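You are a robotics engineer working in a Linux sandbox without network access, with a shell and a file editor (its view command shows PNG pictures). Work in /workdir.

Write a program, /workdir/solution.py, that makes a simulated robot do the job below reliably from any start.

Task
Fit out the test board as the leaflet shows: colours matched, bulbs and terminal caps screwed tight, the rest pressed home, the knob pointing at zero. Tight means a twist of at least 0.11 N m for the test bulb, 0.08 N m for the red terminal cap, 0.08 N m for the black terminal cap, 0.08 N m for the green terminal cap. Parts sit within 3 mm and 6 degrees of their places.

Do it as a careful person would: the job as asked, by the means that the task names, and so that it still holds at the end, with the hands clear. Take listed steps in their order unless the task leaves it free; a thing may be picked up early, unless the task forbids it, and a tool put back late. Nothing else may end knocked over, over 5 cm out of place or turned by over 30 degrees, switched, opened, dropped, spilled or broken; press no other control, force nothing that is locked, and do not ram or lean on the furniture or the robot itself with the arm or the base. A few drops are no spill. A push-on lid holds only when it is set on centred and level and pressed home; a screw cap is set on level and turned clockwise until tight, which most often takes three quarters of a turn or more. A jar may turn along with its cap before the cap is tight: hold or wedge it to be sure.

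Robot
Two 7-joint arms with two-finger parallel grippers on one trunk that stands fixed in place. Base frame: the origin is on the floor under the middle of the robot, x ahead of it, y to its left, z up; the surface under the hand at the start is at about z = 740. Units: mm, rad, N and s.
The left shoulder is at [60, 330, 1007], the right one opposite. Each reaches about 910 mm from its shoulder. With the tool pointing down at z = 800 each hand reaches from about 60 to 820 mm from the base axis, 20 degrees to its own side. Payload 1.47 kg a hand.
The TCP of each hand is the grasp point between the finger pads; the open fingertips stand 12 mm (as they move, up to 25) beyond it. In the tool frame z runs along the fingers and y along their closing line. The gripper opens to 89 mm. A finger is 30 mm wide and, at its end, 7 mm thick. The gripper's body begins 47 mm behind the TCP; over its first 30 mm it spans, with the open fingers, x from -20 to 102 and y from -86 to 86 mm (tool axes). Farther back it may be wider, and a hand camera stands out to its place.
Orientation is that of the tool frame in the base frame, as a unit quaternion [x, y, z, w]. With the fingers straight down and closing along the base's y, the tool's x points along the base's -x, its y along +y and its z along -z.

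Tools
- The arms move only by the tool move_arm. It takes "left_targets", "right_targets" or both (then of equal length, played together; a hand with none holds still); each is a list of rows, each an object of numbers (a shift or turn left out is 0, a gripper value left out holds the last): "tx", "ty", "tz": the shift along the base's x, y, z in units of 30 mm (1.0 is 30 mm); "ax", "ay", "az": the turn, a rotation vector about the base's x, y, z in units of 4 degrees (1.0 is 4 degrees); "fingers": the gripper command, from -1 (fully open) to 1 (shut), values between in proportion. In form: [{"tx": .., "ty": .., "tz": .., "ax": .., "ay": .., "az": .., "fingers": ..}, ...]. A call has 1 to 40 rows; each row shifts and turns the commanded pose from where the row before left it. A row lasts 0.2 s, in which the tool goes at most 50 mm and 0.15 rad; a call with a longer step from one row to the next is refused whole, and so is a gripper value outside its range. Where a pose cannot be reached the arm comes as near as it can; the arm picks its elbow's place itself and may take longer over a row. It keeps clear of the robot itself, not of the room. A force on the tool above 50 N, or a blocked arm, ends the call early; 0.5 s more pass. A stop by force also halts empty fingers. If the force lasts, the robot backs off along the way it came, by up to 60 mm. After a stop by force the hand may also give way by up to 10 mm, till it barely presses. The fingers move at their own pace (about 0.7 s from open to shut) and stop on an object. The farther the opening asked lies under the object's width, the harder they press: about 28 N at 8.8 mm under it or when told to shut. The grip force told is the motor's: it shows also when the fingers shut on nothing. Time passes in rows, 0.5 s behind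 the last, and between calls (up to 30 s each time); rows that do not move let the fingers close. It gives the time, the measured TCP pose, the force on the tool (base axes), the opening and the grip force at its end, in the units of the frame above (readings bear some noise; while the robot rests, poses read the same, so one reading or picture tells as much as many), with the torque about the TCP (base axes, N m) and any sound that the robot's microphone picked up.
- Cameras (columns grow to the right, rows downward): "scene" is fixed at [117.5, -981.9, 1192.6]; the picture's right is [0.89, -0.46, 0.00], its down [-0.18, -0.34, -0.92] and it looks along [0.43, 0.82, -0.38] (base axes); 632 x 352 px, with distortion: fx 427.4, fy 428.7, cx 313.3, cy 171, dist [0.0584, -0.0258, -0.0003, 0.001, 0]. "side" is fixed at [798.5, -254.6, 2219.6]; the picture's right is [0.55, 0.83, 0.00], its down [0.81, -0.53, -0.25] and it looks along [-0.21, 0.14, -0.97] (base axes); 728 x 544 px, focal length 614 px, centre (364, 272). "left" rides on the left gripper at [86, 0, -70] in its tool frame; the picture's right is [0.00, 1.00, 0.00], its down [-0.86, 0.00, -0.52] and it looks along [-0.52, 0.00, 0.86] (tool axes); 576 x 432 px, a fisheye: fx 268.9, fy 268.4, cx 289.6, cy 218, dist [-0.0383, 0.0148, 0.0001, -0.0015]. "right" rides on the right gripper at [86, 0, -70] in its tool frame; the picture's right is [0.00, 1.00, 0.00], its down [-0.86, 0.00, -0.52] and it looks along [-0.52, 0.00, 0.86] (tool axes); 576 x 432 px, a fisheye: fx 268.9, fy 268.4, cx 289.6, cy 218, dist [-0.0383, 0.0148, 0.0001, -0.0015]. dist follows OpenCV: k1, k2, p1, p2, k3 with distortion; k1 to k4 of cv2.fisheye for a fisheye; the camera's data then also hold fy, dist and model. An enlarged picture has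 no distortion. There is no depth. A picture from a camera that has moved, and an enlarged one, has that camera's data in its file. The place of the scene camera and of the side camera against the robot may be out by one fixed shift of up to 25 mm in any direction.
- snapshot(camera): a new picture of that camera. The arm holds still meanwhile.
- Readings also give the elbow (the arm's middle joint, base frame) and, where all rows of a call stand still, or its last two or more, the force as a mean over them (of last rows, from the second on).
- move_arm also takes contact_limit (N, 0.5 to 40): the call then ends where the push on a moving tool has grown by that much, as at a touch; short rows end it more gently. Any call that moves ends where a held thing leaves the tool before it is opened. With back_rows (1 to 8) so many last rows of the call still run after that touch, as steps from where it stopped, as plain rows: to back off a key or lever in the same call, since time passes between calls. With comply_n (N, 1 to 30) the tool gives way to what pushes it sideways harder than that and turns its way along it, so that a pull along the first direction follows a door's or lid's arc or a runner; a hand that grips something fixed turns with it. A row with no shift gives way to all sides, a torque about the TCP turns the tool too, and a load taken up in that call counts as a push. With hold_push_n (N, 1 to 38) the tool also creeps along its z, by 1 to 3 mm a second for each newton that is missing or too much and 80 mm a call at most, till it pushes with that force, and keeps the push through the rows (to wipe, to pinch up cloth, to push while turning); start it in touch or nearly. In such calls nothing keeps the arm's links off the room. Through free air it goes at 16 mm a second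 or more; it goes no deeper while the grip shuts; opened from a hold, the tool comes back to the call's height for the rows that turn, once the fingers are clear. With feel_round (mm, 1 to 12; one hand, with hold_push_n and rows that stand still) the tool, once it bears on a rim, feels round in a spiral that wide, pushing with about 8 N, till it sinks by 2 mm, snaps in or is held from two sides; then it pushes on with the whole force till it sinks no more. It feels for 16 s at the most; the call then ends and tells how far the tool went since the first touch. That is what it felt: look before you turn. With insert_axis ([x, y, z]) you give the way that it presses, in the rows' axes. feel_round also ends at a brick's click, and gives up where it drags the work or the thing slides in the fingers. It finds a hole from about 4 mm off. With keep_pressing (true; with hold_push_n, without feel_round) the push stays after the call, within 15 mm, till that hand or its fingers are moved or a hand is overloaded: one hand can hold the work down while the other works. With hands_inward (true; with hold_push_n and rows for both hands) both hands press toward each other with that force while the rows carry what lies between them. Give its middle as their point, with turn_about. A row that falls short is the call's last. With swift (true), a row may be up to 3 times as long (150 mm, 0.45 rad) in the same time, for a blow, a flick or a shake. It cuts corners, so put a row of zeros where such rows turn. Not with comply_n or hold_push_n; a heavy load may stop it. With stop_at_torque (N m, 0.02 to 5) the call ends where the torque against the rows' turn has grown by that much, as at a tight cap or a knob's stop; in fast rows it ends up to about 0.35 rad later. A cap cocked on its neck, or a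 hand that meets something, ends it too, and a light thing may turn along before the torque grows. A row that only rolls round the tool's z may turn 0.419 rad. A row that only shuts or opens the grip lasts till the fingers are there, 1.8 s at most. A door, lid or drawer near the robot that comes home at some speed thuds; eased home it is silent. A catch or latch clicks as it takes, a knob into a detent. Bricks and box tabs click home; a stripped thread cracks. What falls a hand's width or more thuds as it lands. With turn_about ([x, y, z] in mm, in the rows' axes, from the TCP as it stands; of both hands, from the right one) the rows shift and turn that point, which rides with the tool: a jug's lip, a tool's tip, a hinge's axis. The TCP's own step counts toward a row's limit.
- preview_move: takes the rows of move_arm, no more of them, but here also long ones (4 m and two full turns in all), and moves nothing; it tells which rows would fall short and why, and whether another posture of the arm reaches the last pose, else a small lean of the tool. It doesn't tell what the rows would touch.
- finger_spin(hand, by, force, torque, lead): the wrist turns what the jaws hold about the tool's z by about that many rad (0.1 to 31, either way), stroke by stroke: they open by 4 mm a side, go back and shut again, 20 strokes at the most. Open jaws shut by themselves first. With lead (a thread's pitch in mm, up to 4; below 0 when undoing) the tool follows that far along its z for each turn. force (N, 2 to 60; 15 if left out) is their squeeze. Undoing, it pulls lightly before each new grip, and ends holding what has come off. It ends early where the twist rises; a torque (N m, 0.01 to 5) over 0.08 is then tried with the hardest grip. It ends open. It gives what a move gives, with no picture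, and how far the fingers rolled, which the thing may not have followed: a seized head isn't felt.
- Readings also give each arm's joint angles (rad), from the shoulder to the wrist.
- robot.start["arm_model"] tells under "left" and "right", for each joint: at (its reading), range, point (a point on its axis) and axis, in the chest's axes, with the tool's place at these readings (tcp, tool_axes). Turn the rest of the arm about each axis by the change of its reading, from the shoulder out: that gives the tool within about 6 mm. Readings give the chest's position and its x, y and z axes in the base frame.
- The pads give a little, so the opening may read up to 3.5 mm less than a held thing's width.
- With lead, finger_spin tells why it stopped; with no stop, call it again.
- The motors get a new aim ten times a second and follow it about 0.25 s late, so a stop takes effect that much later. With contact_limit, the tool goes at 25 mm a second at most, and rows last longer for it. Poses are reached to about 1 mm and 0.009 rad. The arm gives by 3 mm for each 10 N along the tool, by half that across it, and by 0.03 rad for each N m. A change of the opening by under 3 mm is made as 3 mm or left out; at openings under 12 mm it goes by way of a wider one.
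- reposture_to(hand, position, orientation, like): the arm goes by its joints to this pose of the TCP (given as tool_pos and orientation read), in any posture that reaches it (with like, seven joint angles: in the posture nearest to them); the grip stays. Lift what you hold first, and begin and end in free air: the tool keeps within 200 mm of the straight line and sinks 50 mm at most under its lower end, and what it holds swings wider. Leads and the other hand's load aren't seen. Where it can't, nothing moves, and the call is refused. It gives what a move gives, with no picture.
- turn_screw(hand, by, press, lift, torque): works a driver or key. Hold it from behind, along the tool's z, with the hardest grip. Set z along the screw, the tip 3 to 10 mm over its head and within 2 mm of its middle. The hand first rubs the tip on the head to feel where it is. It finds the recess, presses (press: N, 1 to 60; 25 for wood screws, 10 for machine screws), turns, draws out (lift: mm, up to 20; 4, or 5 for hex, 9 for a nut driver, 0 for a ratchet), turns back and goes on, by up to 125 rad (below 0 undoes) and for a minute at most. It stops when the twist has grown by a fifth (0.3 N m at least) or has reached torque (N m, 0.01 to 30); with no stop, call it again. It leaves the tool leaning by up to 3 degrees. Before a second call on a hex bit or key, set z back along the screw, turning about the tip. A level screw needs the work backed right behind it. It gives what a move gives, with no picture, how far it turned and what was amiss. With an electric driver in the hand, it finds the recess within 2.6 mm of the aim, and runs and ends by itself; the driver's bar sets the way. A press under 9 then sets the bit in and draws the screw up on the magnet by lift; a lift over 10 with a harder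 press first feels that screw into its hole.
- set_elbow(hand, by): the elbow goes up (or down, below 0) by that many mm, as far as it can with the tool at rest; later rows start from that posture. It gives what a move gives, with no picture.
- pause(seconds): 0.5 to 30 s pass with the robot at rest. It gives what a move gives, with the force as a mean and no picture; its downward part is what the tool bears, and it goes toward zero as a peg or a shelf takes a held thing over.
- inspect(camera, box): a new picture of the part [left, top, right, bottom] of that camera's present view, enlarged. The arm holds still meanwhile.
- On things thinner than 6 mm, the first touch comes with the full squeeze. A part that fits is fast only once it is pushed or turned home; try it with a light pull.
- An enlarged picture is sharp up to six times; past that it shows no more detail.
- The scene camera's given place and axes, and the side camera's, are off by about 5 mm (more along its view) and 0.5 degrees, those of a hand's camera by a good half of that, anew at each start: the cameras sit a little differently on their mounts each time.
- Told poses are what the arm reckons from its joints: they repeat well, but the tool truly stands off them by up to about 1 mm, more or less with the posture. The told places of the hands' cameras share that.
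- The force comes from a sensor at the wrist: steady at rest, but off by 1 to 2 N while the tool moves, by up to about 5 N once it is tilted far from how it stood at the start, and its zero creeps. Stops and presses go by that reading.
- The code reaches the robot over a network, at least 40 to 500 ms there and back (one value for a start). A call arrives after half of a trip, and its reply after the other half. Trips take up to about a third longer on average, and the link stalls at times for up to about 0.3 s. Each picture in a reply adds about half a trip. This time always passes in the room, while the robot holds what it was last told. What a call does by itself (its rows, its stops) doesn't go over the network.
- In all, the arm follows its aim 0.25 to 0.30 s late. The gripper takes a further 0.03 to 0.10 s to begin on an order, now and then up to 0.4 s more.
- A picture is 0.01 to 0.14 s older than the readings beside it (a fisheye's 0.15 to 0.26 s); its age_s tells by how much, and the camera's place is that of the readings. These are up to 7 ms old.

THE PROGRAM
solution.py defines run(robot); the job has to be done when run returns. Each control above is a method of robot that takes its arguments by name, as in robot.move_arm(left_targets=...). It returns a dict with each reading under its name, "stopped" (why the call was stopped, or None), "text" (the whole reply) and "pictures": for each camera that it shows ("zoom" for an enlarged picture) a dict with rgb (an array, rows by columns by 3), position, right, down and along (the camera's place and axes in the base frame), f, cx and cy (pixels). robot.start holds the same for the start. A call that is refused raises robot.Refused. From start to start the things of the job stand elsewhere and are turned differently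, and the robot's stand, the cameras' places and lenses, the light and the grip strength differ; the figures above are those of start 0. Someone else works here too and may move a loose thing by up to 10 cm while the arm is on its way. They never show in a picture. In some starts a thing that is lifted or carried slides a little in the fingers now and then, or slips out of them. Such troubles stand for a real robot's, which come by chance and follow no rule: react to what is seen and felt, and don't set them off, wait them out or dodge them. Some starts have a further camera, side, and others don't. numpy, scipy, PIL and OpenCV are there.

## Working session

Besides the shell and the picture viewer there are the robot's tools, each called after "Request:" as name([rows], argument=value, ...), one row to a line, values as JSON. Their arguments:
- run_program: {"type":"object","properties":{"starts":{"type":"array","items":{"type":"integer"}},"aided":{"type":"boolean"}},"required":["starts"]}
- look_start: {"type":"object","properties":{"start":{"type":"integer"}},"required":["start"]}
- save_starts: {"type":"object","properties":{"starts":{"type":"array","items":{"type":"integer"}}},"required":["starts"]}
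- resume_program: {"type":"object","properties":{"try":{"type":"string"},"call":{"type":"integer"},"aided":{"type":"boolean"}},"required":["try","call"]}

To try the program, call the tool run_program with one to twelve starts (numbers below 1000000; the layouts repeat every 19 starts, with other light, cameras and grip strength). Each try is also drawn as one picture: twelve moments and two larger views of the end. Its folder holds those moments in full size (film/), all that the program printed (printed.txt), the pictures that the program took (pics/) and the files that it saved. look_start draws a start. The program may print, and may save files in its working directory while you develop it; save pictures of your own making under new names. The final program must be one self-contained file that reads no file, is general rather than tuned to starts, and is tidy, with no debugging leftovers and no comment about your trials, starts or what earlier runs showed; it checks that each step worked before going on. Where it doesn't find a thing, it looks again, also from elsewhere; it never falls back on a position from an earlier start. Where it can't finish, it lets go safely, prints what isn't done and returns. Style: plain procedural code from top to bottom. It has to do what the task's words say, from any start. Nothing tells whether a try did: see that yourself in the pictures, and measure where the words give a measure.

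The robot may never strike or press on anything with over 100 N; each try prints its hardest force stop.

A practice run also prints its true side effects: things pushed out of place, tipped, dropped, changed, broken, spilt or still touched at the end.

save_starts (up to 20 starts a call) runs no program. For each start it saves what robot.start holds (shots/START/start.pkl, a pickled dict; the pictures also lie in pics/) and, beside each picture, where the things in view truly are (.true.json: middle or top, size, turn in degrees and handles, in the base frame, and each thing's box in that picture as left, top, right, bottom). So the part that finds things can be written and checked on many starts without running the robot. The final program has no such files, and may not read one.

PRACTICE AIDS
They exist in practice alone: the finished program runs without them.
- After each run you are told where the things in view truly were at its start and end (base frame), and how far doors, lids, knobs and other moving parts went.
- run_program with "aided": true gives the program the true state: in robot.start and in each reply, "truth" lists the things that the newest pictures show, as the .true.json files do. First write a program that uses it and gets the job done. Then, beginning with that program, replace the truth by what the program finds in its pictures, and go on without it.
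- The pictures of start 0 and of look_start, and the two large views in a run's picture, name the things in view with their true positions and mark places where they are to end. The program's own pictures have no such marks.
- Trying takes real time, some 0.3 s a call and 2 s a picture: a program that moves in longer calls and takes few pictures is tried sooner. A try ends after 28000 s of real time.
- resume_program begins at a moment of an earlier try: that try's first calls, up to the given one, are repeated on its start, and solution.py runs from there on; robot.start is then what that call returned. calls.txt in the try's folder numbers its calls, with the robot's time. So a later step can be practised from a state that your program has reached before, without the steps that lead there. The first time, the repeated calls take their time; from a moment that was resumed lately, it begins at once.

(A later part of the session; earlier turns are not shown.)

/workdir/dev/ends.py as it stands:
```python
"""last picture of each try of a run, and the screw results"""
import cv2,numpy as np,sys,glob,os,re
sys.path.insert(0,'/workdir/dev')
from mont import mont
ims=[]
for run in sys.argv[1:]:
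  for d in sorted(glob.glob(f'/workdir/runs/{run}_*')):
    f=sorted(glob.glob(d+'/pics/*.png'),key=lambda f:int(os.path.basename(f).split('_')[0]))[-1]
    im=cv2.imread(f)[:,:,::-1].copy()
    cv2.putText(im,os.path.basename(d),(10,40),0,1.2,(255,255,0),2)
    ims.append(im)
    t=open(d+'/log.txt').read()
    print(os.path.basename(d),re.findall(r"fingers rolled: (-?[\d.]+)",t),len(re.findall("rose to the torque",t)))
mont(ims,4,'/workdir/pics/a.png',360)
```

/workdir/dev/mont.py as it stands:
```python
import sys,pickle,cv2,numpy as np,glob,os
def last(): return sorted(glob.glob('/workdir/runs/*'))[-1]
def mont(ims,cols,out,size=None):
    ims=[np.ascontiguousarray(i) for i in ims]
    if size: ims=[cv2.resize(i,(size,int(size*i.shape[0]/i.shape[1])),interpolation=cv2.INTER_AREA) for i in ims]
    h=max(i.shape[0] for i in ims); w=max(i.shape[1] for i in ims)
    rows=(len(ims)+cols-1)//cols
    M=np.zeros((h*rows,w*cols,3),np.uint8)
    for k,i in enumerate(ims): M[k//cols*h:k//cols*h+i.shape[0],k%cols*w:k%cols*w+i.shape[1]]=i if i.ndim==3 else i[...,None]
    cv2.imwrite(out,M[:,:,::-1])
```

Request:
run_program(starts=[333,334,336,337,338,339,342,343,344,346,350,356])

```text
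start 333: the program ran to its end; ended at 1831 s after 840 calls; force stops 1, the hardest at 50 N; side effects: none; picture: runs/049_start333/film.png
truly, at the start (base frame, mm): test bulb middle [510.0, 325.0, 782.0], turned -90.0 degrees; test bulb middle [591.0, 153.0, 759.0], turned 43.0 degrees; fuse carrier middle [572.0, -285.0, 752.0], turned -84.0 degrees; fuse carrier middle [602.0, -135.0, 752.0], turned 12.0 degrees; black capacitor middle [373.0, 154.0, 752.0], turned -27.0 degrees; shorting link middle [413.0, 407.0, 746.0], turned -75.0 degrees; yellow capacitor middle [675.0, 285.0, 753.0], turned -142.0 degrees; shorting link middle [240.0, 315.0, 746.0], turned -78.0 degrees; blue capacitor middle [596.0, 261.0, 755.0], turned -93.0 degrees; shorting link middle [263.0, 35.0, 746.0], turned 40.0 degrees; red capacitor middle [232.0, 418.0, 756.0], turned -84.0 degrees; shorting link middle [501.0, 178.0, 746.0], turned 38.0 degrees; regulator knob middle [351.0, -394.0, 749.0], turned 79.0 degrees; orange lens middle [245.0, -166.0, 748.0], turned -135.0 degrees; green lens middle [613.0, -365.0, 748.0], turned 129.0 degrees; red terminal cap middle [278.0, -370.0, 749.0], turned -97.0 degrees
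truly, at the end (base frame, mm): test bulb middle [499.0, 85.0, 816.0], turned -112.0 degrees; test bulb middle [499.0, 5.0, 816.0], turned 95.0 degrees; fuse carrier middle [496.0, -145.0, 796.0], turned -90.0 degrees; fuse carrier middle [497.0, -200.0, 796.0], turned -90.0 degrees; black capacitor middle [431.0, 93.0, 805.0], turned -90.0 degrees; shorting link middle [366.0, 37.0, 793.0], turned 90.0 degrees; yellow capacitor middle [431.0, 37.0, 807.0], turned 90.0 degrees; shorting link middle [367.0, -19.0, 793.0], turned -90.0 degrees; blue capacitor middle [431.0, -19.0, 808.0], turned 90.0 degrees; shorting link middle [347.0, 93.0, 793.0], turned 90.0 degrees; red capacitor middle [431.0, -74.0, 810.0], turned -90.0 degrees; shorting link middle [348.0, -75.0, 793.0], turned -90.0 degrees; regulator knob middle [417.0, -149.0, 786.0], turned -90.0 degrees; orange lens middle [437.0, -211.0, 783.0], turned -165.0 degrees; green lens middle [399.0, -211.0, 783.0], turned 128.0 degrees; red terminal cap middle [351.0, -127.0, 791.0], turned -83.0 degrees
Setback: the bulb is not where it was
The board is fitted out.
cpu 153

start 334: the program ran to its end; ended at 1974 s after 911 calls; force stops 0; side effects: none; picture: runs/049_start334/film.png
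truly, at the start (base frame, mm): test bulb middle [684.0, 473.0, 759.0], turned -114.0 degrees; test bulb middle [633.0, 231.0, 758.0], turned -149.0 degrees; fuse carrier middle [760.0, -61.0, 752.0], turned 63.0 degrees; fuse carrier middle [471.0, -407.0, 752.0], turned 51.0 degrees; black capacitor middle [756.0, 337.0, 752.0], turned -100.0 degrees; shorting link middle [426.0, 205.0, 746.0], turned 15.0 degrees; yellow capacitor middle [503.0, 452.0, 753.0], turned -53.0 degrees; shorting link middle [367.0, 408.0, 746.0], turned -130.0 degrees; blue capacitor middle [418.0, 509.0, 755.0], turned 32.0 degrees; shorting link middle [762.0, 139.0, 746.0], turned 5.0 degrees; red capacitor middle [568.0, 480.0, 756.0], turned -89.0 degrees; shorting link middle [415.0, 418.0, 746.0], turned 43.0 degrees; regulator knob middle [574.0, -328.0, 749.0], turned -78.0 degrees; orange lens middle [672.0, -454.0, 748.0], turned -162.0 degrees; green lens middle [765.0, -129.0, 748.0], turned 153.0 degrees; red terminal cap middle [491.0, -271.0, 749.0], turned -47.0 degrees
truly, at the end (base frame, mm): test bulb middle [649.0, 135.0, 816.0], turned -84.0 degrees; test bulb middle [649.0, 55.0, 816.0], turned -13.0 degrees; fuse carrier middle [646.0, -150.0, 796.0], turned 90.0 degrees; fuse carrier middle [646.0, -95.0, 796.0], turned 90.0 degrees; black capacitor middle [581.0, 143.0, 805.0], turned 90.0 degrees; shorting link middle [497.0, 143.0, 793.0], turned -90.0 degrees; yellow capacitor middle [581.0, 87.0, 807.0], turned 90.0 degrees; shorting link middle [516.0, 31.0, 793.0], turned -90.0 degrees; blue capacitor middle [581.0, 31.0, 808.0], turned 90.0 degrees; shorting link middle [516.0, 87.0, 793.0], turned 90.0 degrees; red capacitor middle [581.0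, -25.0, 810.0], turned 90.0 degrees; shorting link middle [498.0, -25.0, 793.0], turned -90.0 degrees; regulator knob middle [567.0, -99.0, 786.0], turned -90.0 degrees; orange lens middle [587.0, -161.0, 783.0], turned -132.0 degrees; green lens middle [549.0, -161.0, 783.0], turned 92.0 degrees; red terminal cap middle [501.0, -77.0, 791.0], turned -15.0 degrees
Setback: the bulb is not where it was
Setback: the yellow capacitor is not where it was
Setback: the right hand was stopped on its way
Setback: the link slipped out of the fingers
The board is fitted out.
cpu 176

start 336: the program ran to its end; ended at 1821 s after 867 calls; force stops 0; side effects: none; picture: runs/049_start336/film.png
truly, at the start (base frame, mm): test bulb middle [660.0, 275.0, 782.0], turned -90.0 degrees; test bulb middle [802.0, 244.0, 759.0], turned 83.0 degrees; fuse carrier middle [405.0, -596.0, 752.0], turned 59.0 degrees; fuse carrier middle [425.0, -204.0, 752.0], turned -14.0 degrees; black capacitor middle [361.0, 222.0, 752.0], turned 80.0 degrees; shorting link middle [507.0, 127.0, 746.0], turned 36.0 degrees; yellow capacitor middle [494.0, 417.0, 753.0], turned 152.0 degrees; shorting link middle [435.0, 128.0, 746.0], turned 167.0 degrees; blue capacitor middle [435.0, 8.0, 755.0], turned 92.0 degrees; shorting link middle [400.0, 75.0, 746.0], turned 90.0 degrees; red capacitor middle [574.0, 406.0, 756.0], turned -83.0 degrees; shorting link middle [401.0, -72.0, 746.0], turned -40.0 degrees; regulator knob middle [490.0, -411.0, 749.0], turned 82.0 degrees; orange lens middle [615.0, -529.0, 748.0], turned -165.0 degrees; green lens middle [444.0, -432.0, 748.0], turned -100.0 degrees; red terminal cap middle [518.0, -323.0, 749.0], turned 144.0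 degrees
truly, at the end (base frame, mm): test bulb middle [649.0, 35.0, 816.0], turned -113.0 degrees; test bulb middle [649.0, -45.0, 816.0], turned 5.0 degrees; fuse carrier middle [646.0, -250.0, 796.0], turned 90.0 degrees; fuse carrier middle [647.0, -195.0, 796.0], turned 90.0 degrees; black capacitor middle [581.0, 44.0, 805.0], turned -90.0 degrees; shorting link middle [497.0, -125.0, 793.0], turned -89.0 degrees; yellow capacitor middle [581.0, -13.0, 807.0], turned 90.0 degrees; shorting link middle [516.0, -69.0, 793.0], turned -91.0 degrees; blue capacitor middle [581.0, -69.0, 808.0], turned 90.0 degrees; shorting link middle [516.0, -13.0, 793.0], turned -90.0 degrees; red capacitor middle [581.0, -125.0, 810.0], turned 90.0 degrees; shorting link middle [497.0, 43.0, 793.0], turned 90.0 degrees; regulator knob middle [567.0, -199.0, 786.0], turned -90.0 degrees; orange lens middle [587.0, -261.0, 783.0], turned -106.0 degrees; green lens middle [549.0, -261.0, 783.0], turned -67.0 degrees; red terminal cap middle [501.0, -177.0, 791.0], turned 121.0 degrees
Setback: the link could not be picked up
The board is fitted out.
cpu 125

start 337: the program ran to its end; ended at 2268 s after 919 calls; force stops 0; side effects: none; picture: runs/049_start337/film.png
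truly, at the start (base frame, mm): test bulb middle [718.0, 431.0, 759.0], turned 6.0 degrees; test bulb middle [679.0, 300.0, 758.0], turned -49.0 degrees; fuse carrier middle [652.0, -396.0, 754.0], turned -126.0 degrees; fuse carrier middle [561.0, -314.0, 752.0], turned -115.0 degrees; black capacitor middle [661.0, 256.0, 776.0], turned -160.0 degrees; shorting link middle [518.0, 167.0, 746.0], turned -114.0 degrees; yellow capacitor middle [382.0, -159.0, 753.0], turned 72.0 degrees; shorting link middle [680.0, 175.0, 746.0], turned 110.0 degrees; blue capacitor middle [415.0, 161.0, 755.0], turned -151.0 degrees; shorting link middle [333.0, 246.0, 746.0], turned -36.0 degrees; red capacitor middle [358.0, 79.0, 756.0], turned -7.0 degrees; shorting link middle [395.0, 420.0, 746.0], turned -110.0 degrees; regulator knob middle [561.0, -407.0, 749.0], turned -61.0 degrees; orange lens middle [608.0, -517.0, 748.0], turned -158.0 degrees; green lens middle [472.0, -593.0, 748.0], turned 92.0 degrees; red terminal cap middle [476.0, -266.0, 749.0], turned 6.0 degrees
truly, at the end (base frame, mm): test bulb middle [599.0, 5.0, 816.0], turned 59.0 degrees; test bulb middle [599.0, 85.0, 816.0], turned 153.0 degrees; fuse carrier middle [597.0, -145.0, 797.0], turned 90.0 degrees; fuse carrier middle [597.0, -200.0, 796.0], turned 90.0 degrees; black capacitor middle [531.0, 93.0, 805.0], turned -90.0 degrees; shorting link middle [448.0, -75.0, 793.0], turned -90.0 degrees; yellow capacitor middle [531.0, 37.0, 807.0], turned 90.0 degrees; shorting link middle [466.0, 37.0, 793.0], turned 90.0 degrees; blue capacitor middle [531.0, -19.0, 808.0], turned -90.0 degrees; shorting link middle [447.0, 93.0, 793.0], turned -91.0 degrees; red capacitor middle [531.0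, -74.0, 810.0], turned -90.0 degrees; shorting link middle [467.0, -19.0, 793.0], turned 90.0 degrees; regulator knob middle [517.0, -149.0, 786.0], turned -89.0 degrees; orange lens middle [537.0, -211.0, 783.0], turned -130.0 degrees; green lens middle [499.0, -211.0, 783.0], turned 118.0 degrees; red terminal cap middle [451.0, -127.0, 791.0], turned -47.0 degrees
The board is fitted out.
cpu 130

start 338: the program ran to its end; ended at 1816 s after 839 calls; force stops 1, the hardest at 50 N; side effects: none; picture: runs/049_start338/film.png
truly, at the start (base frame, mm): test bulb middle [888.0, 261.0, 759.0], turned 64.0 degrees; test bulb middle [746.0, 212.0, 759.0], turned -111.0 degrees; fuse carrier middle [550.0, -445.0, 752.0], turned -166.0 degrees; fuse carrier middle [572.0, -231.0, 754.0], turned -45.0 degrees; black capacitor middle [544.0, 442.0, 752.0], turned 20.0 degrees; shorting link middle [412.0, 170.0, 746.0], turned 16.0 degrees; yellow capacitor middle [780.0, 430.0, 753.0], turned -76.0 degrees; shorting link middle [701.0, 462.0, 746.0], turned -74.0 degrees; blue capacitor middle [628.0, 482.0, 755.0], turned 158.0 degrees; shorting link middle [367.0, 385.0, 746.0], turned -44.0 degrees; red capacitor middle [401.0, 86.0, 756.0], turned -15.0 degrees; shorting link middle [444.0, 486.0, 746.0], turned 23.0 degrees; regulator knob middle [547.0, -374.0, 749.0], turned -98.0 degrees; orange lens middle [477.0, -393.0, 748.0], turned -162.0 degrees; green lens middle [730.0, -27.0, 748.0], turned 92.0 degrees; red terminal cap middle [390.0, -114.0, 749.0], turned 124.0 degrees
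truly, at the end (base frame, mm): test bulb middle [649.0, 55.0, 816.0], turned -6.0 degrees; test bulb middle [649.0, 135.0, 816.0], turned 4.0 degrees; fuse carrier middle [646.0, -95.0, 796.0], turned 90.0 degrees; fuse carrier middle [647.0, -150.0, 796.0], turned 90.0 degrees; black capacitor middle [581.0, 144.0, 805.0], turned -90.0 degrees; shorting link middle [516.0, 87.0, 793.0], turned -90.0 degrees; yellow capacitor middle [581.0, 88.0, 807.0], turned 90.0 degrees; shorting link middle [516.0, 31.0, 793.0], turned 90.0 degrees; blue capacitor middle [581.0, 31.0, 808.0], turned 90.0 degrees; shorting link middle [498.0, -25.0, 793.0], turned 89.0 degrees; red capacitor middle [581.0, -24.0, 810.0], turned -90.0 degrees; shorting link middle [497.0, 143.0, 793.0], turned 90.0 degrees; regulator knob middle [567.0, -99.0, 786.0], turned -88.0 degrees; orange lens middle [587.0, -161.0, 783.0], turned -133.0 degrees; green lens middle [549.0, -161.0, 783.0], turned 59.0 degrees; red terminal cap middle [501.0, -77.0, 791.0], turned 159.0 degrees
The board is fitted out.
cpu 144

start 339: the program ran to its end; ended at 1882 s after 816 calls; force stops 1, the hardest at 50 N; side effects: none; picture: runs/049_start339/film.png
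truly, at the start (base frame, mm): test bulb middle [751.0, 330.0, 759.0], turned 10.0 degrees; test bulb middle [624.0, 114.0, 758.0], turned -104.0 degrees; fuse carrier middle [646.0, -94.0, 752.0], turned 78.0 degrees; fuse carrier middle [707.0, -308.0, 752.0], turned -143.0 degrees; black capacitor middle [459.0, 492.0, 752.0], turned 143.0 degrees; shorting link middle [643.0, 289.0, 746.0], turned 166.0 degrees; yellow capacitor middle [299.0, 158.0, 753.0], turned 32.0 degrees; shorting link middle [291.0, 306.0, 746.0], turned 45.0 degrees; blue capacitor middle [560.0, 453.0, 755.0], turned 19.0 degrees; shorting link middle [321.0, 456.0, 746.0], turned -16.0 degrees; red capacitor middle [589.0, 207.0, 756.0], turned -44.0 degrees; shorting link middle [312.0, -56.0, 746.0], turned -119.0 degrees; regulator knob middle [362.0, -332.0, 749.0], turned 149.0 degrees; orange lens middle [358.0, -388.0, 748.0], turned 98.0 degrees; green lens middle [458.0, -411.0, 748.0], turned -162.0 degrees; red terminal cap middle [303.0, -229.0, 749.0], turned -20.0 degrees
truly, at the end (base frame, mm): test bulb middle [549.0, 135.0, 816.0], turned 15.0 degrees; test bulb middle [549.0, 55.0, 816.0], turned -13.0 degrees; fuse carrier middle [546.0, -150.0, 796.0], turned 90.0 degrees; fuse carrier middle [547.0, -95.0, 796.0], turned -90.0 degrees; black capacitor middle [481.0, 143.0, 805.0], turned 90.0 degrees; shorting link middle [416.0, 87.0, 793.0], turned 90.0 degrees; yellow capacitor middle [481.0, 87.0, 807.0], turned -90.0 degrees; shorting link middle [416.0, 31.0, 793.0], turned -90.0 degrees; blue capacitor middle [481.0, 31.0, 808.0], turned 90.0 degrees; shorting link middle [397.0, -25.0, 793.0], turned -90.0 degrees; red capacitor middle [481.0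, -25.0, 810.0], turned 90.0 degrees; shorting link middle [397.0, 143.0, 793.0], turned 90.0 degrees; regulator knob middle [467.0, -99.0, 786.0], turned -90.0 degrees; orange lens middle [487.0, -161.0, 783.0], turned -52.0 degrees; green lens middle [449.0, -161.0, 783.0], turned -133.0 degrees; red terminal cap middle [401.0, -77.0, 791.0], turned 19.0 degrees
Setback: the knob could not be picked up
The board is fitted out.
cpu 109

start 342: the program ran to its end; ended at 1760 s after 788 calls; force stops 1, the hardest at 50 N; side effects: none; picture: runs/049_start342/film.png
truly, at the start (base frame, mm): test bulb middle [682.0, 314.0, 759.0], turned 134.0 degrees; test bulb middle [727.0, 92.0, 759.0], turned 22.0 degrees; fuse carrier middle [353.0, -230.0, 752.0], turned 28.0 degrees; fuse carrier middle [809.0, -402.0, 752.0], turned -63.0 degrees; black capacitor middle [352.0, 219.0, 752.0], turned 66.0 degrees; shorting link middle [377.0, -90.0, 746.0], turned 131.0 degrees; yellow capacitor middle [750.0, 236.0, 753.0], turned -98.0 degrees; shorting link middle [383.0, 406.0, 746.0], turned 158.0 degrees; blue capacitor middle [312.0, 41.0, 755.0], turned 123.0 degrees; shorting link middle [584.0, 431.0, 746.0], turned 65.0 degrees; red capacitor middle [533.0, 172.0, 756.0], turned 55.0 degrees; shorting link middle [512.0, 399.0, 746.0], turned 169.0 degrees; regulator knob middle [403.0, -356.0, 749.0], turned -16.0 degrees; orange lens middle [678.0, -295.0, 748.0], turned -98.0 degrees; green lens middle [505.0, -600.0, 748.0], turned -159.0 degrees; red terminal cap middle [533.0, -312.0, 749.0], turned 167.0 degrees
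truly, at the end (base frame, mm): test bulb middle [599.0, 85.0, 816.0], turned 57.0 degrees; test bulb middle [599.0, 5.0, 816.0], turned -10.0 degrees; fuse carrier middle [596.0, -145.0, 796.0], turned 90.0 degrees; fuse carrier middle [597.0, -200.0, 796.0], turned 90.0 degrees; black capacitor middle [531.0, 93.0, 805.0], turned -90.0 degrees; shorting link middle [466.0, 37.0, 793.0], turned -90.0 degrees; yellow capacitor middle [531.0, 37.0, 807.0], turned 90.0 degrees; shorting link middle [448.0, -75.0, 793.0], turned 90.0 degrees; blue capacitor middle [531.0, -18.0, 808.0], turned -90.0 degrees; shorting link middle [447.0, 93.0, 793.0], turned 90.0 degrees; red capacitor middle [531.0, -74.0, 810.0], turned -90.0 degrees; shorting link middle [467.0, -19.0, 793.0], turned 90.0 degrees; regulator knob middle [517.0, -149.0, 786.0], turned -90.0 degrees; orange lens middle [537.0, -211.0, 783.0], turned -38.0 degrees; green lens middle [499.0, -211.0, 783.0], turned -155.0 degrees; red terminal cap middle [451.0, -127.0, 791.0], turned -163.0 degrees
The board is fitted out.
cpu 106

start 343: the program ran to its end; ended at 1772 s after 862 calls; force stops 1, the hardest at 50 N; side effects: none; picture: runs/049_start343/film.png
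truly, at the start (base frame, mm): test bulb middle [853.0, 258.0, 759.0], turned 64.0 degrees; test bulb middle [779.0, 150.0, 759.0], turned -40.0 degrees; fuse carrier middle [553.0, -390.0, 752.0], turned 111.0 degrees; fuse carrier middle [467.0, -291.0, 752.0], turned -52.0 degrees; black capacitor middle [699.0, 126.0, 752.0], turned -105.0 degrees; shorting link middle [447.0, 69.0, 746.0], turned -75.0 degrees; yellow capacitor middle [601.0, 135.0, 753.0], turned 96.0 degrees; shorting link middle [778.0, 391.0, 746.0], turned 28.0 degrees; blue capacitor middle [813.0, 38.0, 755.0], turned 149.0 degrees; shorting link middle [564.0, 402.0, 746.0], turned -123.0 degrees; red capacitor middle [441.0, 185.0, 756.0], turned -59.0 degrees; shorting link middle [543.0, 107.0, 746.0], turned -98.0 degrees; regulator knob middle [512.0, -465.0, 749.0], turned -40.0 degrees; orange lens middle [597.0, -490.0, 748.0], turned -23.0 degrees; green lens middle [622.0, -579.0, 748.0], turned 117.0 degrees; red terminal cap middle [586.0, -308.0, 749.0], turned -104.0 degrees
truly, at the end (base frame, mm): test bulb middle [699.0, 35.0, 816.0], turned 67.0 degrees; test bulb middle [699.0, -45.0, 816.0], turned 99.0 degrees; fuse carrier middle [698.0, -195.0, 797.0], turned 90.0 degrees; fuse carrier middle [697.0, -250.0, 796.0], turned 90.0 degrees; black capacitor middle [631.0, 43.0, 805.0], turned 90.0 degrees; shorting link middle [547.0, 43.0, 793.0], turned 90.0 degrees; yellow capacitor middle [631.0, -12.0, 807.0], turned 90.0 degrees; shorting link middle [548.0, -125.0, 793.0], turned 91.0 degrees; blue capacitor middle [631.0, -69.0, 808.0], turned 90.0 degrees; shorting link middle [567.0, -13.0, 793.0], turned 90.0 degrees; red capacitor middle [631.0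, -125.0, 810.0], turned 90.0 degrees; shorting link middle [567.0, -69.0, 793.0], turned 89.0 degrees; regulator knob middle [617.0, -199.0, 786.0], turned -90.0 degrees; orange lens middle [637.0, -261.0, 783.0], turned 34.0 degrees; green lens middle [599.0, -261.0, 783.0], turned 176.0 degrees; red terminal cap middle [551.0, -177.0, 791.0], turned -161.0 degrees
Setback: the bulb has to be taken otherwise
The board is fitted out.
cpu 119

start 344: the program ran to its end; ended at 2014 s after 859 calls; force stops 0; side effects: none; picture: runs/049_start344/film.png
truly, at the start (base frame, mm): test bulb middle [674.0, 182.0, 759.0], turned 100.0 degrees; test bulb middle [634.0, 134.0, 759.0], turned 165.0 degrees; fuse carrier middle [639.0, -200.0, 752.0], turned -176.0 degrees; fuse carrier middle [678.0, -336.0, 752.0], turned 30.0 degrees; black capacitor middle [338.0, 50.0, 752.0], turned -125.0 degrees; shorting link middle [295.0, 349.0, 746.0], turned 68.0 degrees; yellow capacitor middle [532.0, 101.0, 753.0], turned 68.0 degrees; shorting link middle [670.0, 354.0, 746.0], turned -30.0 degrees; blue capacitor middle [323.0, -29.0, 755.0], turned -160.0 degrees; shorting link middle [293.0, -239.0, 746.0], turned -26.0 degrees; red capacitor middle [664.0, 40.0, 756.0], turned 143.0 degrees; shorting link middle [646.0, -42.0, 746.0], turned -165.0 degrees; regulator knob middle [380.0, -356.0, 749.0], turned -111.0 degrees; orange lens middle [737.0, -464.0, 748.0], turned 165.0 degrees; green lens middle [400.0, -501.0, 748.0], turned 86.0 degrees; red terminal cap middle [431.0, -308.0, 749.0], turned 144.0 degrees
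truly, at the end (base frame, mm): test bulb middle [549.0, -45.0, 816.0], turned -38.0 degrees; test bulb middle [549.0, 35.0, 816.0], turned 16.0 degrees; fuse carrier middle [546.0, -195.0, 796.0], turned 90.0 degrees; fuse carrier middle [546.0, -250.0, 796.0], turned 90.0 degrees; black capacitor middle [481.0, 43.0, 805.0], turned -90.0 degrees; shorting link middle [417.0, -69.0, 793.0], turned -90.0 degrees; yellow capacitor middle [481.0, -13.0, 807.0], turned -90.0 degrees; shorting link middle [397.0, 43.0, 793.0], turned 91.0 degrees; blue capacitor middle [481.0, -69.0, 808.0], turned -90.0 degrees; shorting link middle [417.0, -13.0, 793.0], turned 90.0 degrees; red capacitor middle [481.0, -125.0, 810.0], turned 90.0 degrees; shorting link middle [398.0, -125.0, 793.0], turned -90.0 degrees; regulator knob middle [467.0, -199.0, 786.0], turned -90.0 degrees; orange lens middle [487.0, -261.0, 783.0], turned 51.0 degrees; green lens middle [449.0, -261.0, 783.0], turned 115.0 degrees; red terminal cap middle [401.0, -177.0, 791.0], turned -124.0 degrees
Setback: the blue capacitor could not be picked up
Setback: the red terminal cap has to be taken otherwise
The board is fitted out.
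cpu 153

start 346: the program ran to its end; ended at 1882 s after 855 calls; force stops 0; side effects: none; picture: runs/049_start346/film.png
truly, at the start (base frame, mm): test bulb middle [739.0, 418.0, 764.0], turned -38.0 degrees; test bulb middle [852.0, 344.0, 759.0], turned -13.0 degrees; fuse carrier middle [683.0, -297.0, 754.0], turned -8.0 degrees; fuse carrier middle [404.0, -207.0, 752.0], turned -79.0 degrees; black capacitor middle [527.0, 312.0, 752.0], turned -75.0 degrees; shorting link middle [431.0, 601.0, 746.0], turned -40.0 degrees; yellow capacitor middle [667.0, 313.0, 753.0], turned 68.0 degrees; shorting link middle [513.0, 562.0, 746.0], turned -14.0 degrees; blue capacitor middle [714.0, 290.0, 755.0], turned 84.0 degrees; shorting link middle [652.0, 589.0, 746.0], turned 155.0 degrees; red capacitor middle [755.0, 545.0, 756.0], turned -58.0 degrees; shorting link middle [404.0, 267.0, 746.0], turned -24.0 degrees; regulator knob middle [476.0, -164.0, 749.0], turned -113.0 degrees; orange lens middle [394.0, -23.0, 748.0], turned -80.0 degrees; green lens middle [664.0, -378.0, 748.0], turned 96.0 degrees; red terminal cap middle [411.0, -102.0, 749.0], turned 99.0 degrees
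truly, at the end (base frame, mm): test bulb middle [649.0, 235.0, 816.0], turned 17.0 degrees; test bulb middle [649.0, 155.0, 816.0], turned -33.0 degrees; fuse carrier middle [646.0, -50.0, 796.0], turned 90.0 degrees; fuse carrier middle [647.0, 5.0, 796.0], turned -90.0 degrees; black capacitor middle [581.0, 243.0, 805.0], turned -90.0 degrees; shorting link middle [516.0, 131.0, 793.0], turned 90.0 degrees; yellow capacitor middle [581.0, 187.0, 807.0], turned 90.0 degrees; shorting link middle [516.0, 187.0, 793.0], turned 89.0 degrees; blue capacitor middle [581.0, 131.0, 808.0], turned -90.0 degrees; shorting link middle [497.0, 75.0, 793.0], turned 90.0 degrees; red capacitor middle [581.0, 75.0, 810.0], turned 90.0 degrees; shorting link middle [497.0, 243.0, 793.0], turned -90.0 degrees; regulator knob middle [567.0, 1.0, 786.0], turned -89.0 degrees; orange lens middle [587.0, -61.0, 783.0], turned -141.0 degrees; green lens middle [549.0, -61.0, 783.0], turned 155.0 degrees; red terminal cap middle [501.0, 23.0, 791.0], turned 104.0 degrees
The board is fitted out.
cpu 117

start 350: the program ran to its end; ended at 1810 s after 839 calls; force stops 0; side effects: none; picture: runs/049_start350/film.png
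truly, at the start (base frame, mm): test bulb middle [841.0, 262.0, 759.0], turned -34.0 degrees; test bulb middle [734.0, 290.0, 758.0], turned 61.0 degrees; fuse carrier middle [386.0, -307.0, 752.0], turned -2.0 degrees; fuse carrier middle [442.0, -244.0, 752.0], turned -168.0 degrees; black capacitor middle [795.0, 411.0, 752.0], turned 11.0 degrees; shorting link middle [390.0, 282.0, 746.0], turned 10.0 degrees; yellow capacitor middle [473.0, 530.0, 753.0], turned 178.0 degrees; shorting link middle [433.0, 39.0, 746.0], turned -15.0 degrees; blue capacitor middle [578.0, 536.0, 755.0], turned -82.0 degrees; shorting link middle [422.0, 124.0, 746.0], turned 123.0 degrees; red capacitor middle [676.0, 527.0, 756.0], turned 21.0 degrees; shorting link middle [412.0, 205.0, 746.0], turned 176.0 degrees; regulator knob middle [517.0, -247.0, 749.0], turned -103.0 degrees; orange lens middle [374.0, -106.0, 748.0], turned -131.0 degrees; green lens middle [440.0, -330.0, 748.0], turned -178.0 degrees; red terminal cap middle [420.0, -68.0, 749.0], turned 101.0 degrees
truly, at the end (base frame, mm): test bulb middle [649.0, 105.0, 816.0], turned 38.0 degrees; test bulb middle [649.0, 185.0, 816.0], turned 15.0 degrees; fuse carrier middle [646.0, -100.0, 796.0], turned 90.0 degrees; fuse carrier middle [646.0, -45.0, 796.0], turned 90.0 degrees; black capacitor middle [581.0, 193.0, 805.0], turned -90.0 degrees; shorting link middle [516.0, 81.0, 793.0], turned -90.0 degrees; yellow capacitor middle [581.0, 137.0, 807.0], turned 90.0 degrees; shorting link middle [497.0, 25.0, 793.0], turned 89.0 degrees; blue capacitor middle [581.0, 81.0, 808.0], turned 90.0 degrees; shorting link middle [497.0, 193.0, 793.0], turned -90.0 degrees; red capacitor middle [581.0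, 25.0, 810.0], turned 90.0 degrees; shorting link middle [516.0, 137.0, 793.0], turned -90.0 degrees; regulator knob middle [567.0, -49.0, 786.0], turned -90.0 degrees; orange lens middle [587.0, -111.0, 783.0], turned -102.0 degrees; green lens middle [549.0, -111.0, 783.0], turned 180.0 degrees; red terminal cap middle [501.0, -27.0, 791.0], turned 111.0 degrees
The board is fitted out.
cpu 109

start 356: the program ran to its end; ended at 2476 s after 1180 calls; force stops 1, the hardest at 50 N; side effects: none; picture: runs/049_start356/film.png
truly, at the start (base frame, mm): test bulb middle [718.0, 431.0, 759.0], turned 6.0 degrees; test bulb middle [679.0, 300.0, 758.0], turned -49.0 degrees; fuse carrier middle [652.0, -396.0, 754.0], turned -126.0 degrees; fuse carrier middle [561.0, -314.0, 752.0], turned -115.0 degrees; black capacitor middle [661.0, 255.0, 776.0], turned -160.0 degrees; shorting link middle [518.0, 167.0, 746.0], turned -114.0 degrees; yellow capacitor middle [382.0, -159.0, 753.0], turned 72.0 degrees; shorting link middle [680.0, 175.0, 746.0], turned 110.0 degrees; blue capacitor middle [415.0, 161.0, 755.0], turned -151.0 degrees; shorting link middle [333.0, 246.0, 746.0], turned -36.0 degrees; red capacitor middle [358.0, 79.0, 756.0], turned -7.0 degrees; shorting link middle [395.0, 420.0, 746.0], turned -110.0 degrees; regulator knob middle [561.0, -407.0, 749.0], turned -61.0 degrees; orange lens middle [608.0, -517.0, 748.0], turned -158.0 degrees; green lens middle [472.0, -593.0, 748.0], turned 92.0 degrees; red terminal cap middle [476.0, -266.0, 749.0], turned 6.0 degrees
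truly, at the end (base frame, mm): test bulb middle [599.0, 85.0, 816.0], turned 59.0 degrees; test bulb middle [599.0, 5.0, 816.0], turned -20.0 degrees; fuse carrier middle [596.0, -200.0, 796.0], turned 90.0 degrees; fuse carrier middle [597.0, -145.0, 796.0], turned 90.0 degrees; black capacitor middle [531.0, 94.0, 805.0], turned -90.0 degrees; shorting link middle [448.0, -75.0, 793.0], turned -90.0 degrees; yellow capacitor middle [531.0, 37.0, 807.0], turned 90.0 degrees; shorting link middle [466.0, 37.0, 793.0], turned 91.0 degrees; blue capacitor middle [531.0, -19.0, 808.0], turned -90.0 degrees; shorting link middle [447.0, 93.0, 793.0], turned -90.0 degrees; red capacitor middle [531.0, -75.0, 810.0], turned -90.0 degrees; shorting link middle [467.0, -19.0, 793.0], turned 90.0 degrees; regulator knob middle [517.0, -149.0, 786.0], turned -91.0 degrees; orange lens middle [537.0, -211.0, 783.0], turned 173.0 degrees; green lens middle [499.0, -211.0, 783.0], turned 127.0 degrees; red terminal cap middle [451.0, -127.0, 791.0], turned -47.0 degrees
Setback: the black capacitor has to be taken otherwise
Setback: the bulb is not where it was
Setback: the bulb is not where it was
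Setback: the bulb is not where it was
Setback: the bulb is not where it was
Setback: the bulb is not where it was
Setback: the bulb is not where it was
Setback: the bulb is not where it was
Setback: the bulb is not where it was
Setback: the bulb slipped out of the fingers
Setback: the yellow capacitor could not be picked up
Setback: the link could not be picked up
The board is fitted out.
cpu 188
```

```bash
cd /workdir; python3 dev/ends.py 049; grep -E "PICK|SETBACK|hover|found bulb|stock bulb|maybe.*bulb|PUT|SET |leaning bulb" runs/049_start356/log.txt | sed -E 's/ +/ /g' | cut -c1-170 | sed -n '1,75p'
```

```text
049_start333 ['18.5', '0.017', '12.654', '5.986', '17.959', '18.675', '0.349', '18.309'] 5
049_start334 ['18.5', '0.017', '17.802', '18.274', '17.977', '18.151'] 5
049_start336 ['17.785', '18.5', '0.175', '18.5', '0.175', '17.453', '1.1', '18.256'] 5
049_start337 ['18.5', '0.017', '17.802', '18.151', '0.367', '18.5', '0.192', '18.326', '0.192'] 5
049_start338 ['18.5', '0.035', '17.82', '17.994', '17.994', '18.326', '0.367'] 5
049_start339 ['18.5', '0.017', '18.169', '18.343', '18.326', '0.192', '18.343'] 5
049_start342 ['18.5', '0.035', '17.977', '18.5', '0.192', '17.977', '18.151', '0.367'] 5
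049_start343 ['18.378', '18.5', '0.017', '18.326', '18.151', '18.396'] 5
049_start344 ['17.767', '18.117', '17.942', '18.099', '18.5', '0.017'] 5
049_start346 ['18.134', '17.959', '18.134', '18.309', '18.64'] 5
049_start350 ['18.151', '17.82', '17.994', '18.326', '17.82'] 5
049_start356 ['18.5', '0.017', '18.5', '0.349', '18.151', '0.367', '18.5', '0.017', '18.151', '0.367'] 5
[70 107] leaning bulb 1.28 1.29 1.24 [ 0.81 0.41 -1.02]
[70 107] maybe bulb [716.97 431.99 759.63] axis [-0.51 0.84 0.19] score 2353.74 0.86 1.00 fit 1.28 pl 1.00 merit 1.28
[70 107] maybe bulb [706.67 448.52 759.76] axis [ 0.49 -0.85 0.19] score 1577.16 0.57 1.00 fit 0.31 pl 1.00 merit 0.25
[70 107] leaning bulb 1.08 1.12 0.32 [ 0.06 -0.03 -1.16]
[70 107] maybe bulb [678.47 301.52 759.63] axis [-0. 0.98 0.19] score 2205.69 0.86 0.94 fit 1.08 pl 1.00 merit 1.08
[70 107] maybe bulb [676.71 321.15 759.59] axis [ 0.14 -0.97 0.19] score 1542.79 0.57 1.00 fit 0.37 pl 1.00 merit 0.31
[70 107] maybe bulb [669.11 304.42 759.73] axis [0.63 0.76 0.19] score 1465.48 0.55 0.98 fit 0.65 pl 0.99 merit 0.53
[70 107] maybe bulb [687.88 304.93 759.72] axis [-0.65 0.73 0.19] score 1461.54 0.54 1.00 fit 0.61 pl 1.00 merit 0.49
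[70 107] maybe bulb [686.24 318.08 759.84] axis [-0.66 -0.73 0.19] score 1438.92 0.54 1.00 fit 0.29 pl 0.99 merit 0.23
[70 107] found bulb [716.97 431.99 759.63] axis [-0.51 0.84 0.19] share 0.86 fit 1.28
[70 107] found bulb [678.47 301.52 759.63] axis [-0. 0.98 0.19] share 0.86 fit 1.08
[76 143] stock bulb [716.97 431.99 759.63] 1.28 0.97 (np.float64(0.44325413636959693), np.float64(1.236982329671161))
[76 143] stock bulb [678.47 301.52 759.63] 1.08 0.18 (np.float64(5.122039722270927), np.float64(3.8439914585105956))
[76 143] leaning bulb 0.98 0.99 1.38 [-0.17 -0.26 -0.29]
[76 143] maybe bulb [692.49 308.04 759.54] axis [-0.16 0.97 0.19] score 2170.13 0.84 0.95 fit 0.98 pl 1.00 merit 0.96
[76 143] maybe bulb [678.48 314.08 759.67] axis [0.81 0.55 0.19] score 1585.38 0.81 0.71 fit 0.54 pl 1.00 merit 0.46
[76 143] maybe bulb [689.99 327.22 759.81] axis [ 0.07 -0.98 0.19] score 1556.54 0.63 0.93 fit 0.36 pl 1.00 merit 0.30
[76 143] maybe bulb [676.09 323.91 759.76] axis [ 0.97 -0.14 0.19] score 1452.45 0.67 0.80 fit 0.47 pl 1.00 merit 0.38
[76 143] maybe T bulb [692.47 308. 758.01] axis [-0.15 0.97 0.16] score 2235.60 0.87 0.96 fit 0.85 pl 1.00 merit 0.85
[76 143] maybe T bulb [691.81 308.54 761.27] axis [-0.12 0.98 -0.18] score 2182.40 0.86 0.96 fit 0.64 pl 0.47 merit 0.30
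[76 143] maybe T bulb [692.49 307.96 758.14] axis [-0.16 0.97 0.17] score 2232.03 0.87 0.95 fit 0.85 pl 1.00 merit 0.85
[76 143] maybe T bulb [691.67 308.79 759.77] axis [-0.12 0.99 -0.11] score 2222.69 0.87 0.96 fit 0.67 pl 0.46 merit 0.31
[76 143] maybe T bulb [692.42 308.03 758.14] axis [-0.15 0.97 0.16] score 2190.75 0.85 0.96 fit 0.84 pl 1.00 merit 0.84
[76 143] found bulb [692.49 308.04 759.54] axis [-0.16 0.97 0.19] share 0.84 fit 0.98
[91 178] stock bulb [716.97 431.99 759.63] 1.28 1.05 (np.float64(0.667417809081495), np.float64(1.549334175992736))
[91 178] stock bulb [692.49 308.04 759.54] 0.98 1.15 (np.float64(0.31665103219660334), np.float64(0.06469667254559998))
[91 178] PICK black capacitor left axial [659.62 307.16 774.57] cost 6.10 z [ 0. 0. -1.] w 24.92 38.92
[94 183] hover black capacitor fit 0.80 0.83 moved [-1.32 -0.73 0.16] [ 0.01 0.08 -90.36]
[141 303] stock bulb [716.97 431.99 759.63] 1.28 1.07 (np.float64(0.925384170677381), np.float64(1.3349623733497538))
[141 303] stock bulb [692.49 308.04 759.54] 0.98 0.19 (np.float64(5.239635014339758), np.float64(8.05086493857312))
[141 303] leaning bulb 0.93 1.03 0.54 [ 0.75 -0.52 -1.95]
[141 303] maybe bulb [785.72 255.13 759.46] axis [0.95 0.25 0.19] score 2113.77 0.87 0.85 fit 0.93 pl 1.00 merit 0.92
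[141 303] maybe bulb [791.39 246.88 759.51] axis [0.54 0.82 0.19] score 1718.13 0.96 0.63 fit 0.86 pl 0.97 merit 0.75
[141 303] maybe bulb [802.93 244.93 759.57] axis [-0.24 0.95 0.19] score 1670.67 0.96 0.63 fit 1.03 pl 0.96 merit 0.87
[141 303] maybe bulb [789.54 251.03 759.81] axis [-0.85 -0.49 0.19] score 1640.33 0.90 0.66 fit 0.43 pl 0.80 merit 0.30
[141 303] maybe bulb [810.98 250.69 759.71] axis [-0.81 0.56 0.19] score 1519.94 0.75 0.75 fit 0.64 pl 1.00 merit 0.54
[141 303] maybe T bulb [786.06 255.48 762.68] axis [ 0.96 0.22 -0.16] score 2141.80 0.95 0.83 fit 0.80 pl 1.00 merit 0.80
[141 303] maybe T bulb [786.38 254.83 757.28] axis [0.95 0.26 0.17] score 2133.90 0.92 0.83 fit 0.90 pl 1.00 merit 0.89
[141 303] maybe T bulb [786.31 254.82 757.54] axis [0.95 0.26 0.17] score 2132.29 0.92 0.82 fit 0.89 pl 1.00 merit 0.89
[141 303] maybe T bulb [786.71 254.33 755.9 ] axis [0.9 0.3 0.32] score 2083.81 0.86 0.85 fit 0.91 pl 0.50 merit 0.45
[141 303] maybe T bulb [786.33 256.29 763.85] axis [ 0.95 0.16 -0.26] score 2107.45 0.92 0.84 fit 0.76 pl 1.00 merit 0.75
[141 303] found bulb [785.72 255.13 759.46] axis [0.95 0.25 0.19] share 0.87 fit 0.93
[143 320] SETBACK the black capacitor has to be taken otherwise 
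[195 397] stock bulb [716.97 431.99 759.63] 1.28 1.16 (np.float64(1.3680822192387536), np.float64(1.1220421799160862))
[195 397] stock bulb [785.72 255.13 759.46] 0.93 1.04 (np.float64(2.4549257621021625), np.float64(2.3739105026744336))
[195 397] PICK fuse right carry [ 560.82 -314.46 751.95] cost 21.10 z [ 0.04 0.09 -0.99] w 54.00 72.00
[198 407] hover fuse fit 0.94 1.37 moved [-0.31 -0.09 0.16] [-0.03 0.04 0.33]
[203 416] PUT fuse right [352.85 -78.94 753.57] z [ 0.05 -0.09 -0.99]
[208 429] PICK fuse left side [350. -74. 751.72] cost 11.89 z [ 0.15 -0.27 -0.95] w 54.00 72.00
[212 437] hover fuse fit 0.94 1.37 moved [-0.34 0.31 0.23] [0.08 0.14 0.37]
[226 464] SET fuse right [ 597.06 -144.37 789.89] cost 0.25
[248 502] PICK fuse right carry [ 651.39 -396.33 754.22] cost 22.89 z [-0.01 -0.04 -1. ] w 54.00 72.00
[251 506] hover fuse fit 0.91 1.22 moved [ 0.39 0.64 -0.08] [0.2 0.08 0.32]
[255 515] PUT fuse right [352.85 -69.06 753.57] z [-0.05 -0.09 -0.99]
[261 529] PICK fuse left side [350. -74. 751.72] cost 12.43 z [ 0.15 0.27 -0.95] w 54.00 72.00
[265 536] hover fuse fit 0.91 1.41 moved [ 1.03 0.49 -0. ] [-0.01 -0. -0.05]
[279 563] SET fuse right [ 597.14 -199.37 789.89] cost 0.26
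[301 601] PICK bulb left side [716.97 431.99 759.63] cost 10.99 z [-0.1 0.16 -0.98] w 26.00 44.00
[304 607] hover bulb fit 1.28 0.84 moved [ 0.6 -1.47 -0.43] [-0.22 -0.13 1.09]
[322 639] SET bulb right [598.74 85.63 778.39] cost 0.48
[346 762] PICK bulb left carry [785.72 255.13 759.46] cost 52.61 z [ 0.23 -0.16 -0.96] w 74.57 89.00
[349 767] hover bulb fit 0.93 0.55 moved [ 0.13 -1.18 -0.11] [0.04 0.06 0.69]
[349 767] SETBACK the bulb is not where it was 
[357 780] leaning bulb 1.12 1.24 0.62 [-0.31 0.61 -2.12]
[357 780] maybe bulb [786.14 254.42 759.43] axis [0.94 0.27 0.19] score 956.95 0.87 0.41 fit 1.12 pl 0.69 merit 0.77
[357 780] maybe bulb [788.74 250.13 759.99] axis [-0.75 -0.63 0.19] score 659.29 0.68 0.35 fit 0.41 pl 0.59 merit 0.20
[357 780] found bulb [786.14 254.42 759.43] axis [0.94 0.27 0.19] share 0.87 fit 1.12
[357 780] PICK bulb left carry [786.14 254.42 759.43] cost 52.79 z [ 0.24 -0.15 -0.96] w 74.57 89.00
[360 788] hover bulb fit 1.12 0.52 moved [ 0.01 -0.4 -0.12] [ 0.05 0.14 -0.69]
[360 788] SETBACK the bulb is not where it was 
[368 799] leaning bulb 1.15 1.18 0.01 [-0.1 0.22 -0.94]
[368 799] maybe bulb [786.32 254.76 759.55] axis [0.94 0.27 0.19] score 963.48 0.89 0.40 fit 1.15 pl 0.69 merit 0.79
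[368 799] maybe bulb [788.16 252.8 759.8 ] axis [-0.66 -0.73 0.19] score 644.26 0.64 0.37 fit 0.34 pl 0.59 merit 0.16
[368 799] found bulb [786.32 254.76 759.55] axis [0.94 0.27 0.19] share 0.89 fit 1.15
[368 799] PICK bulb left carry [786.32 254.76 759.55] cost 52.77 z [ 0.24 -0.15 -0.96] w 74.57 89.00
```

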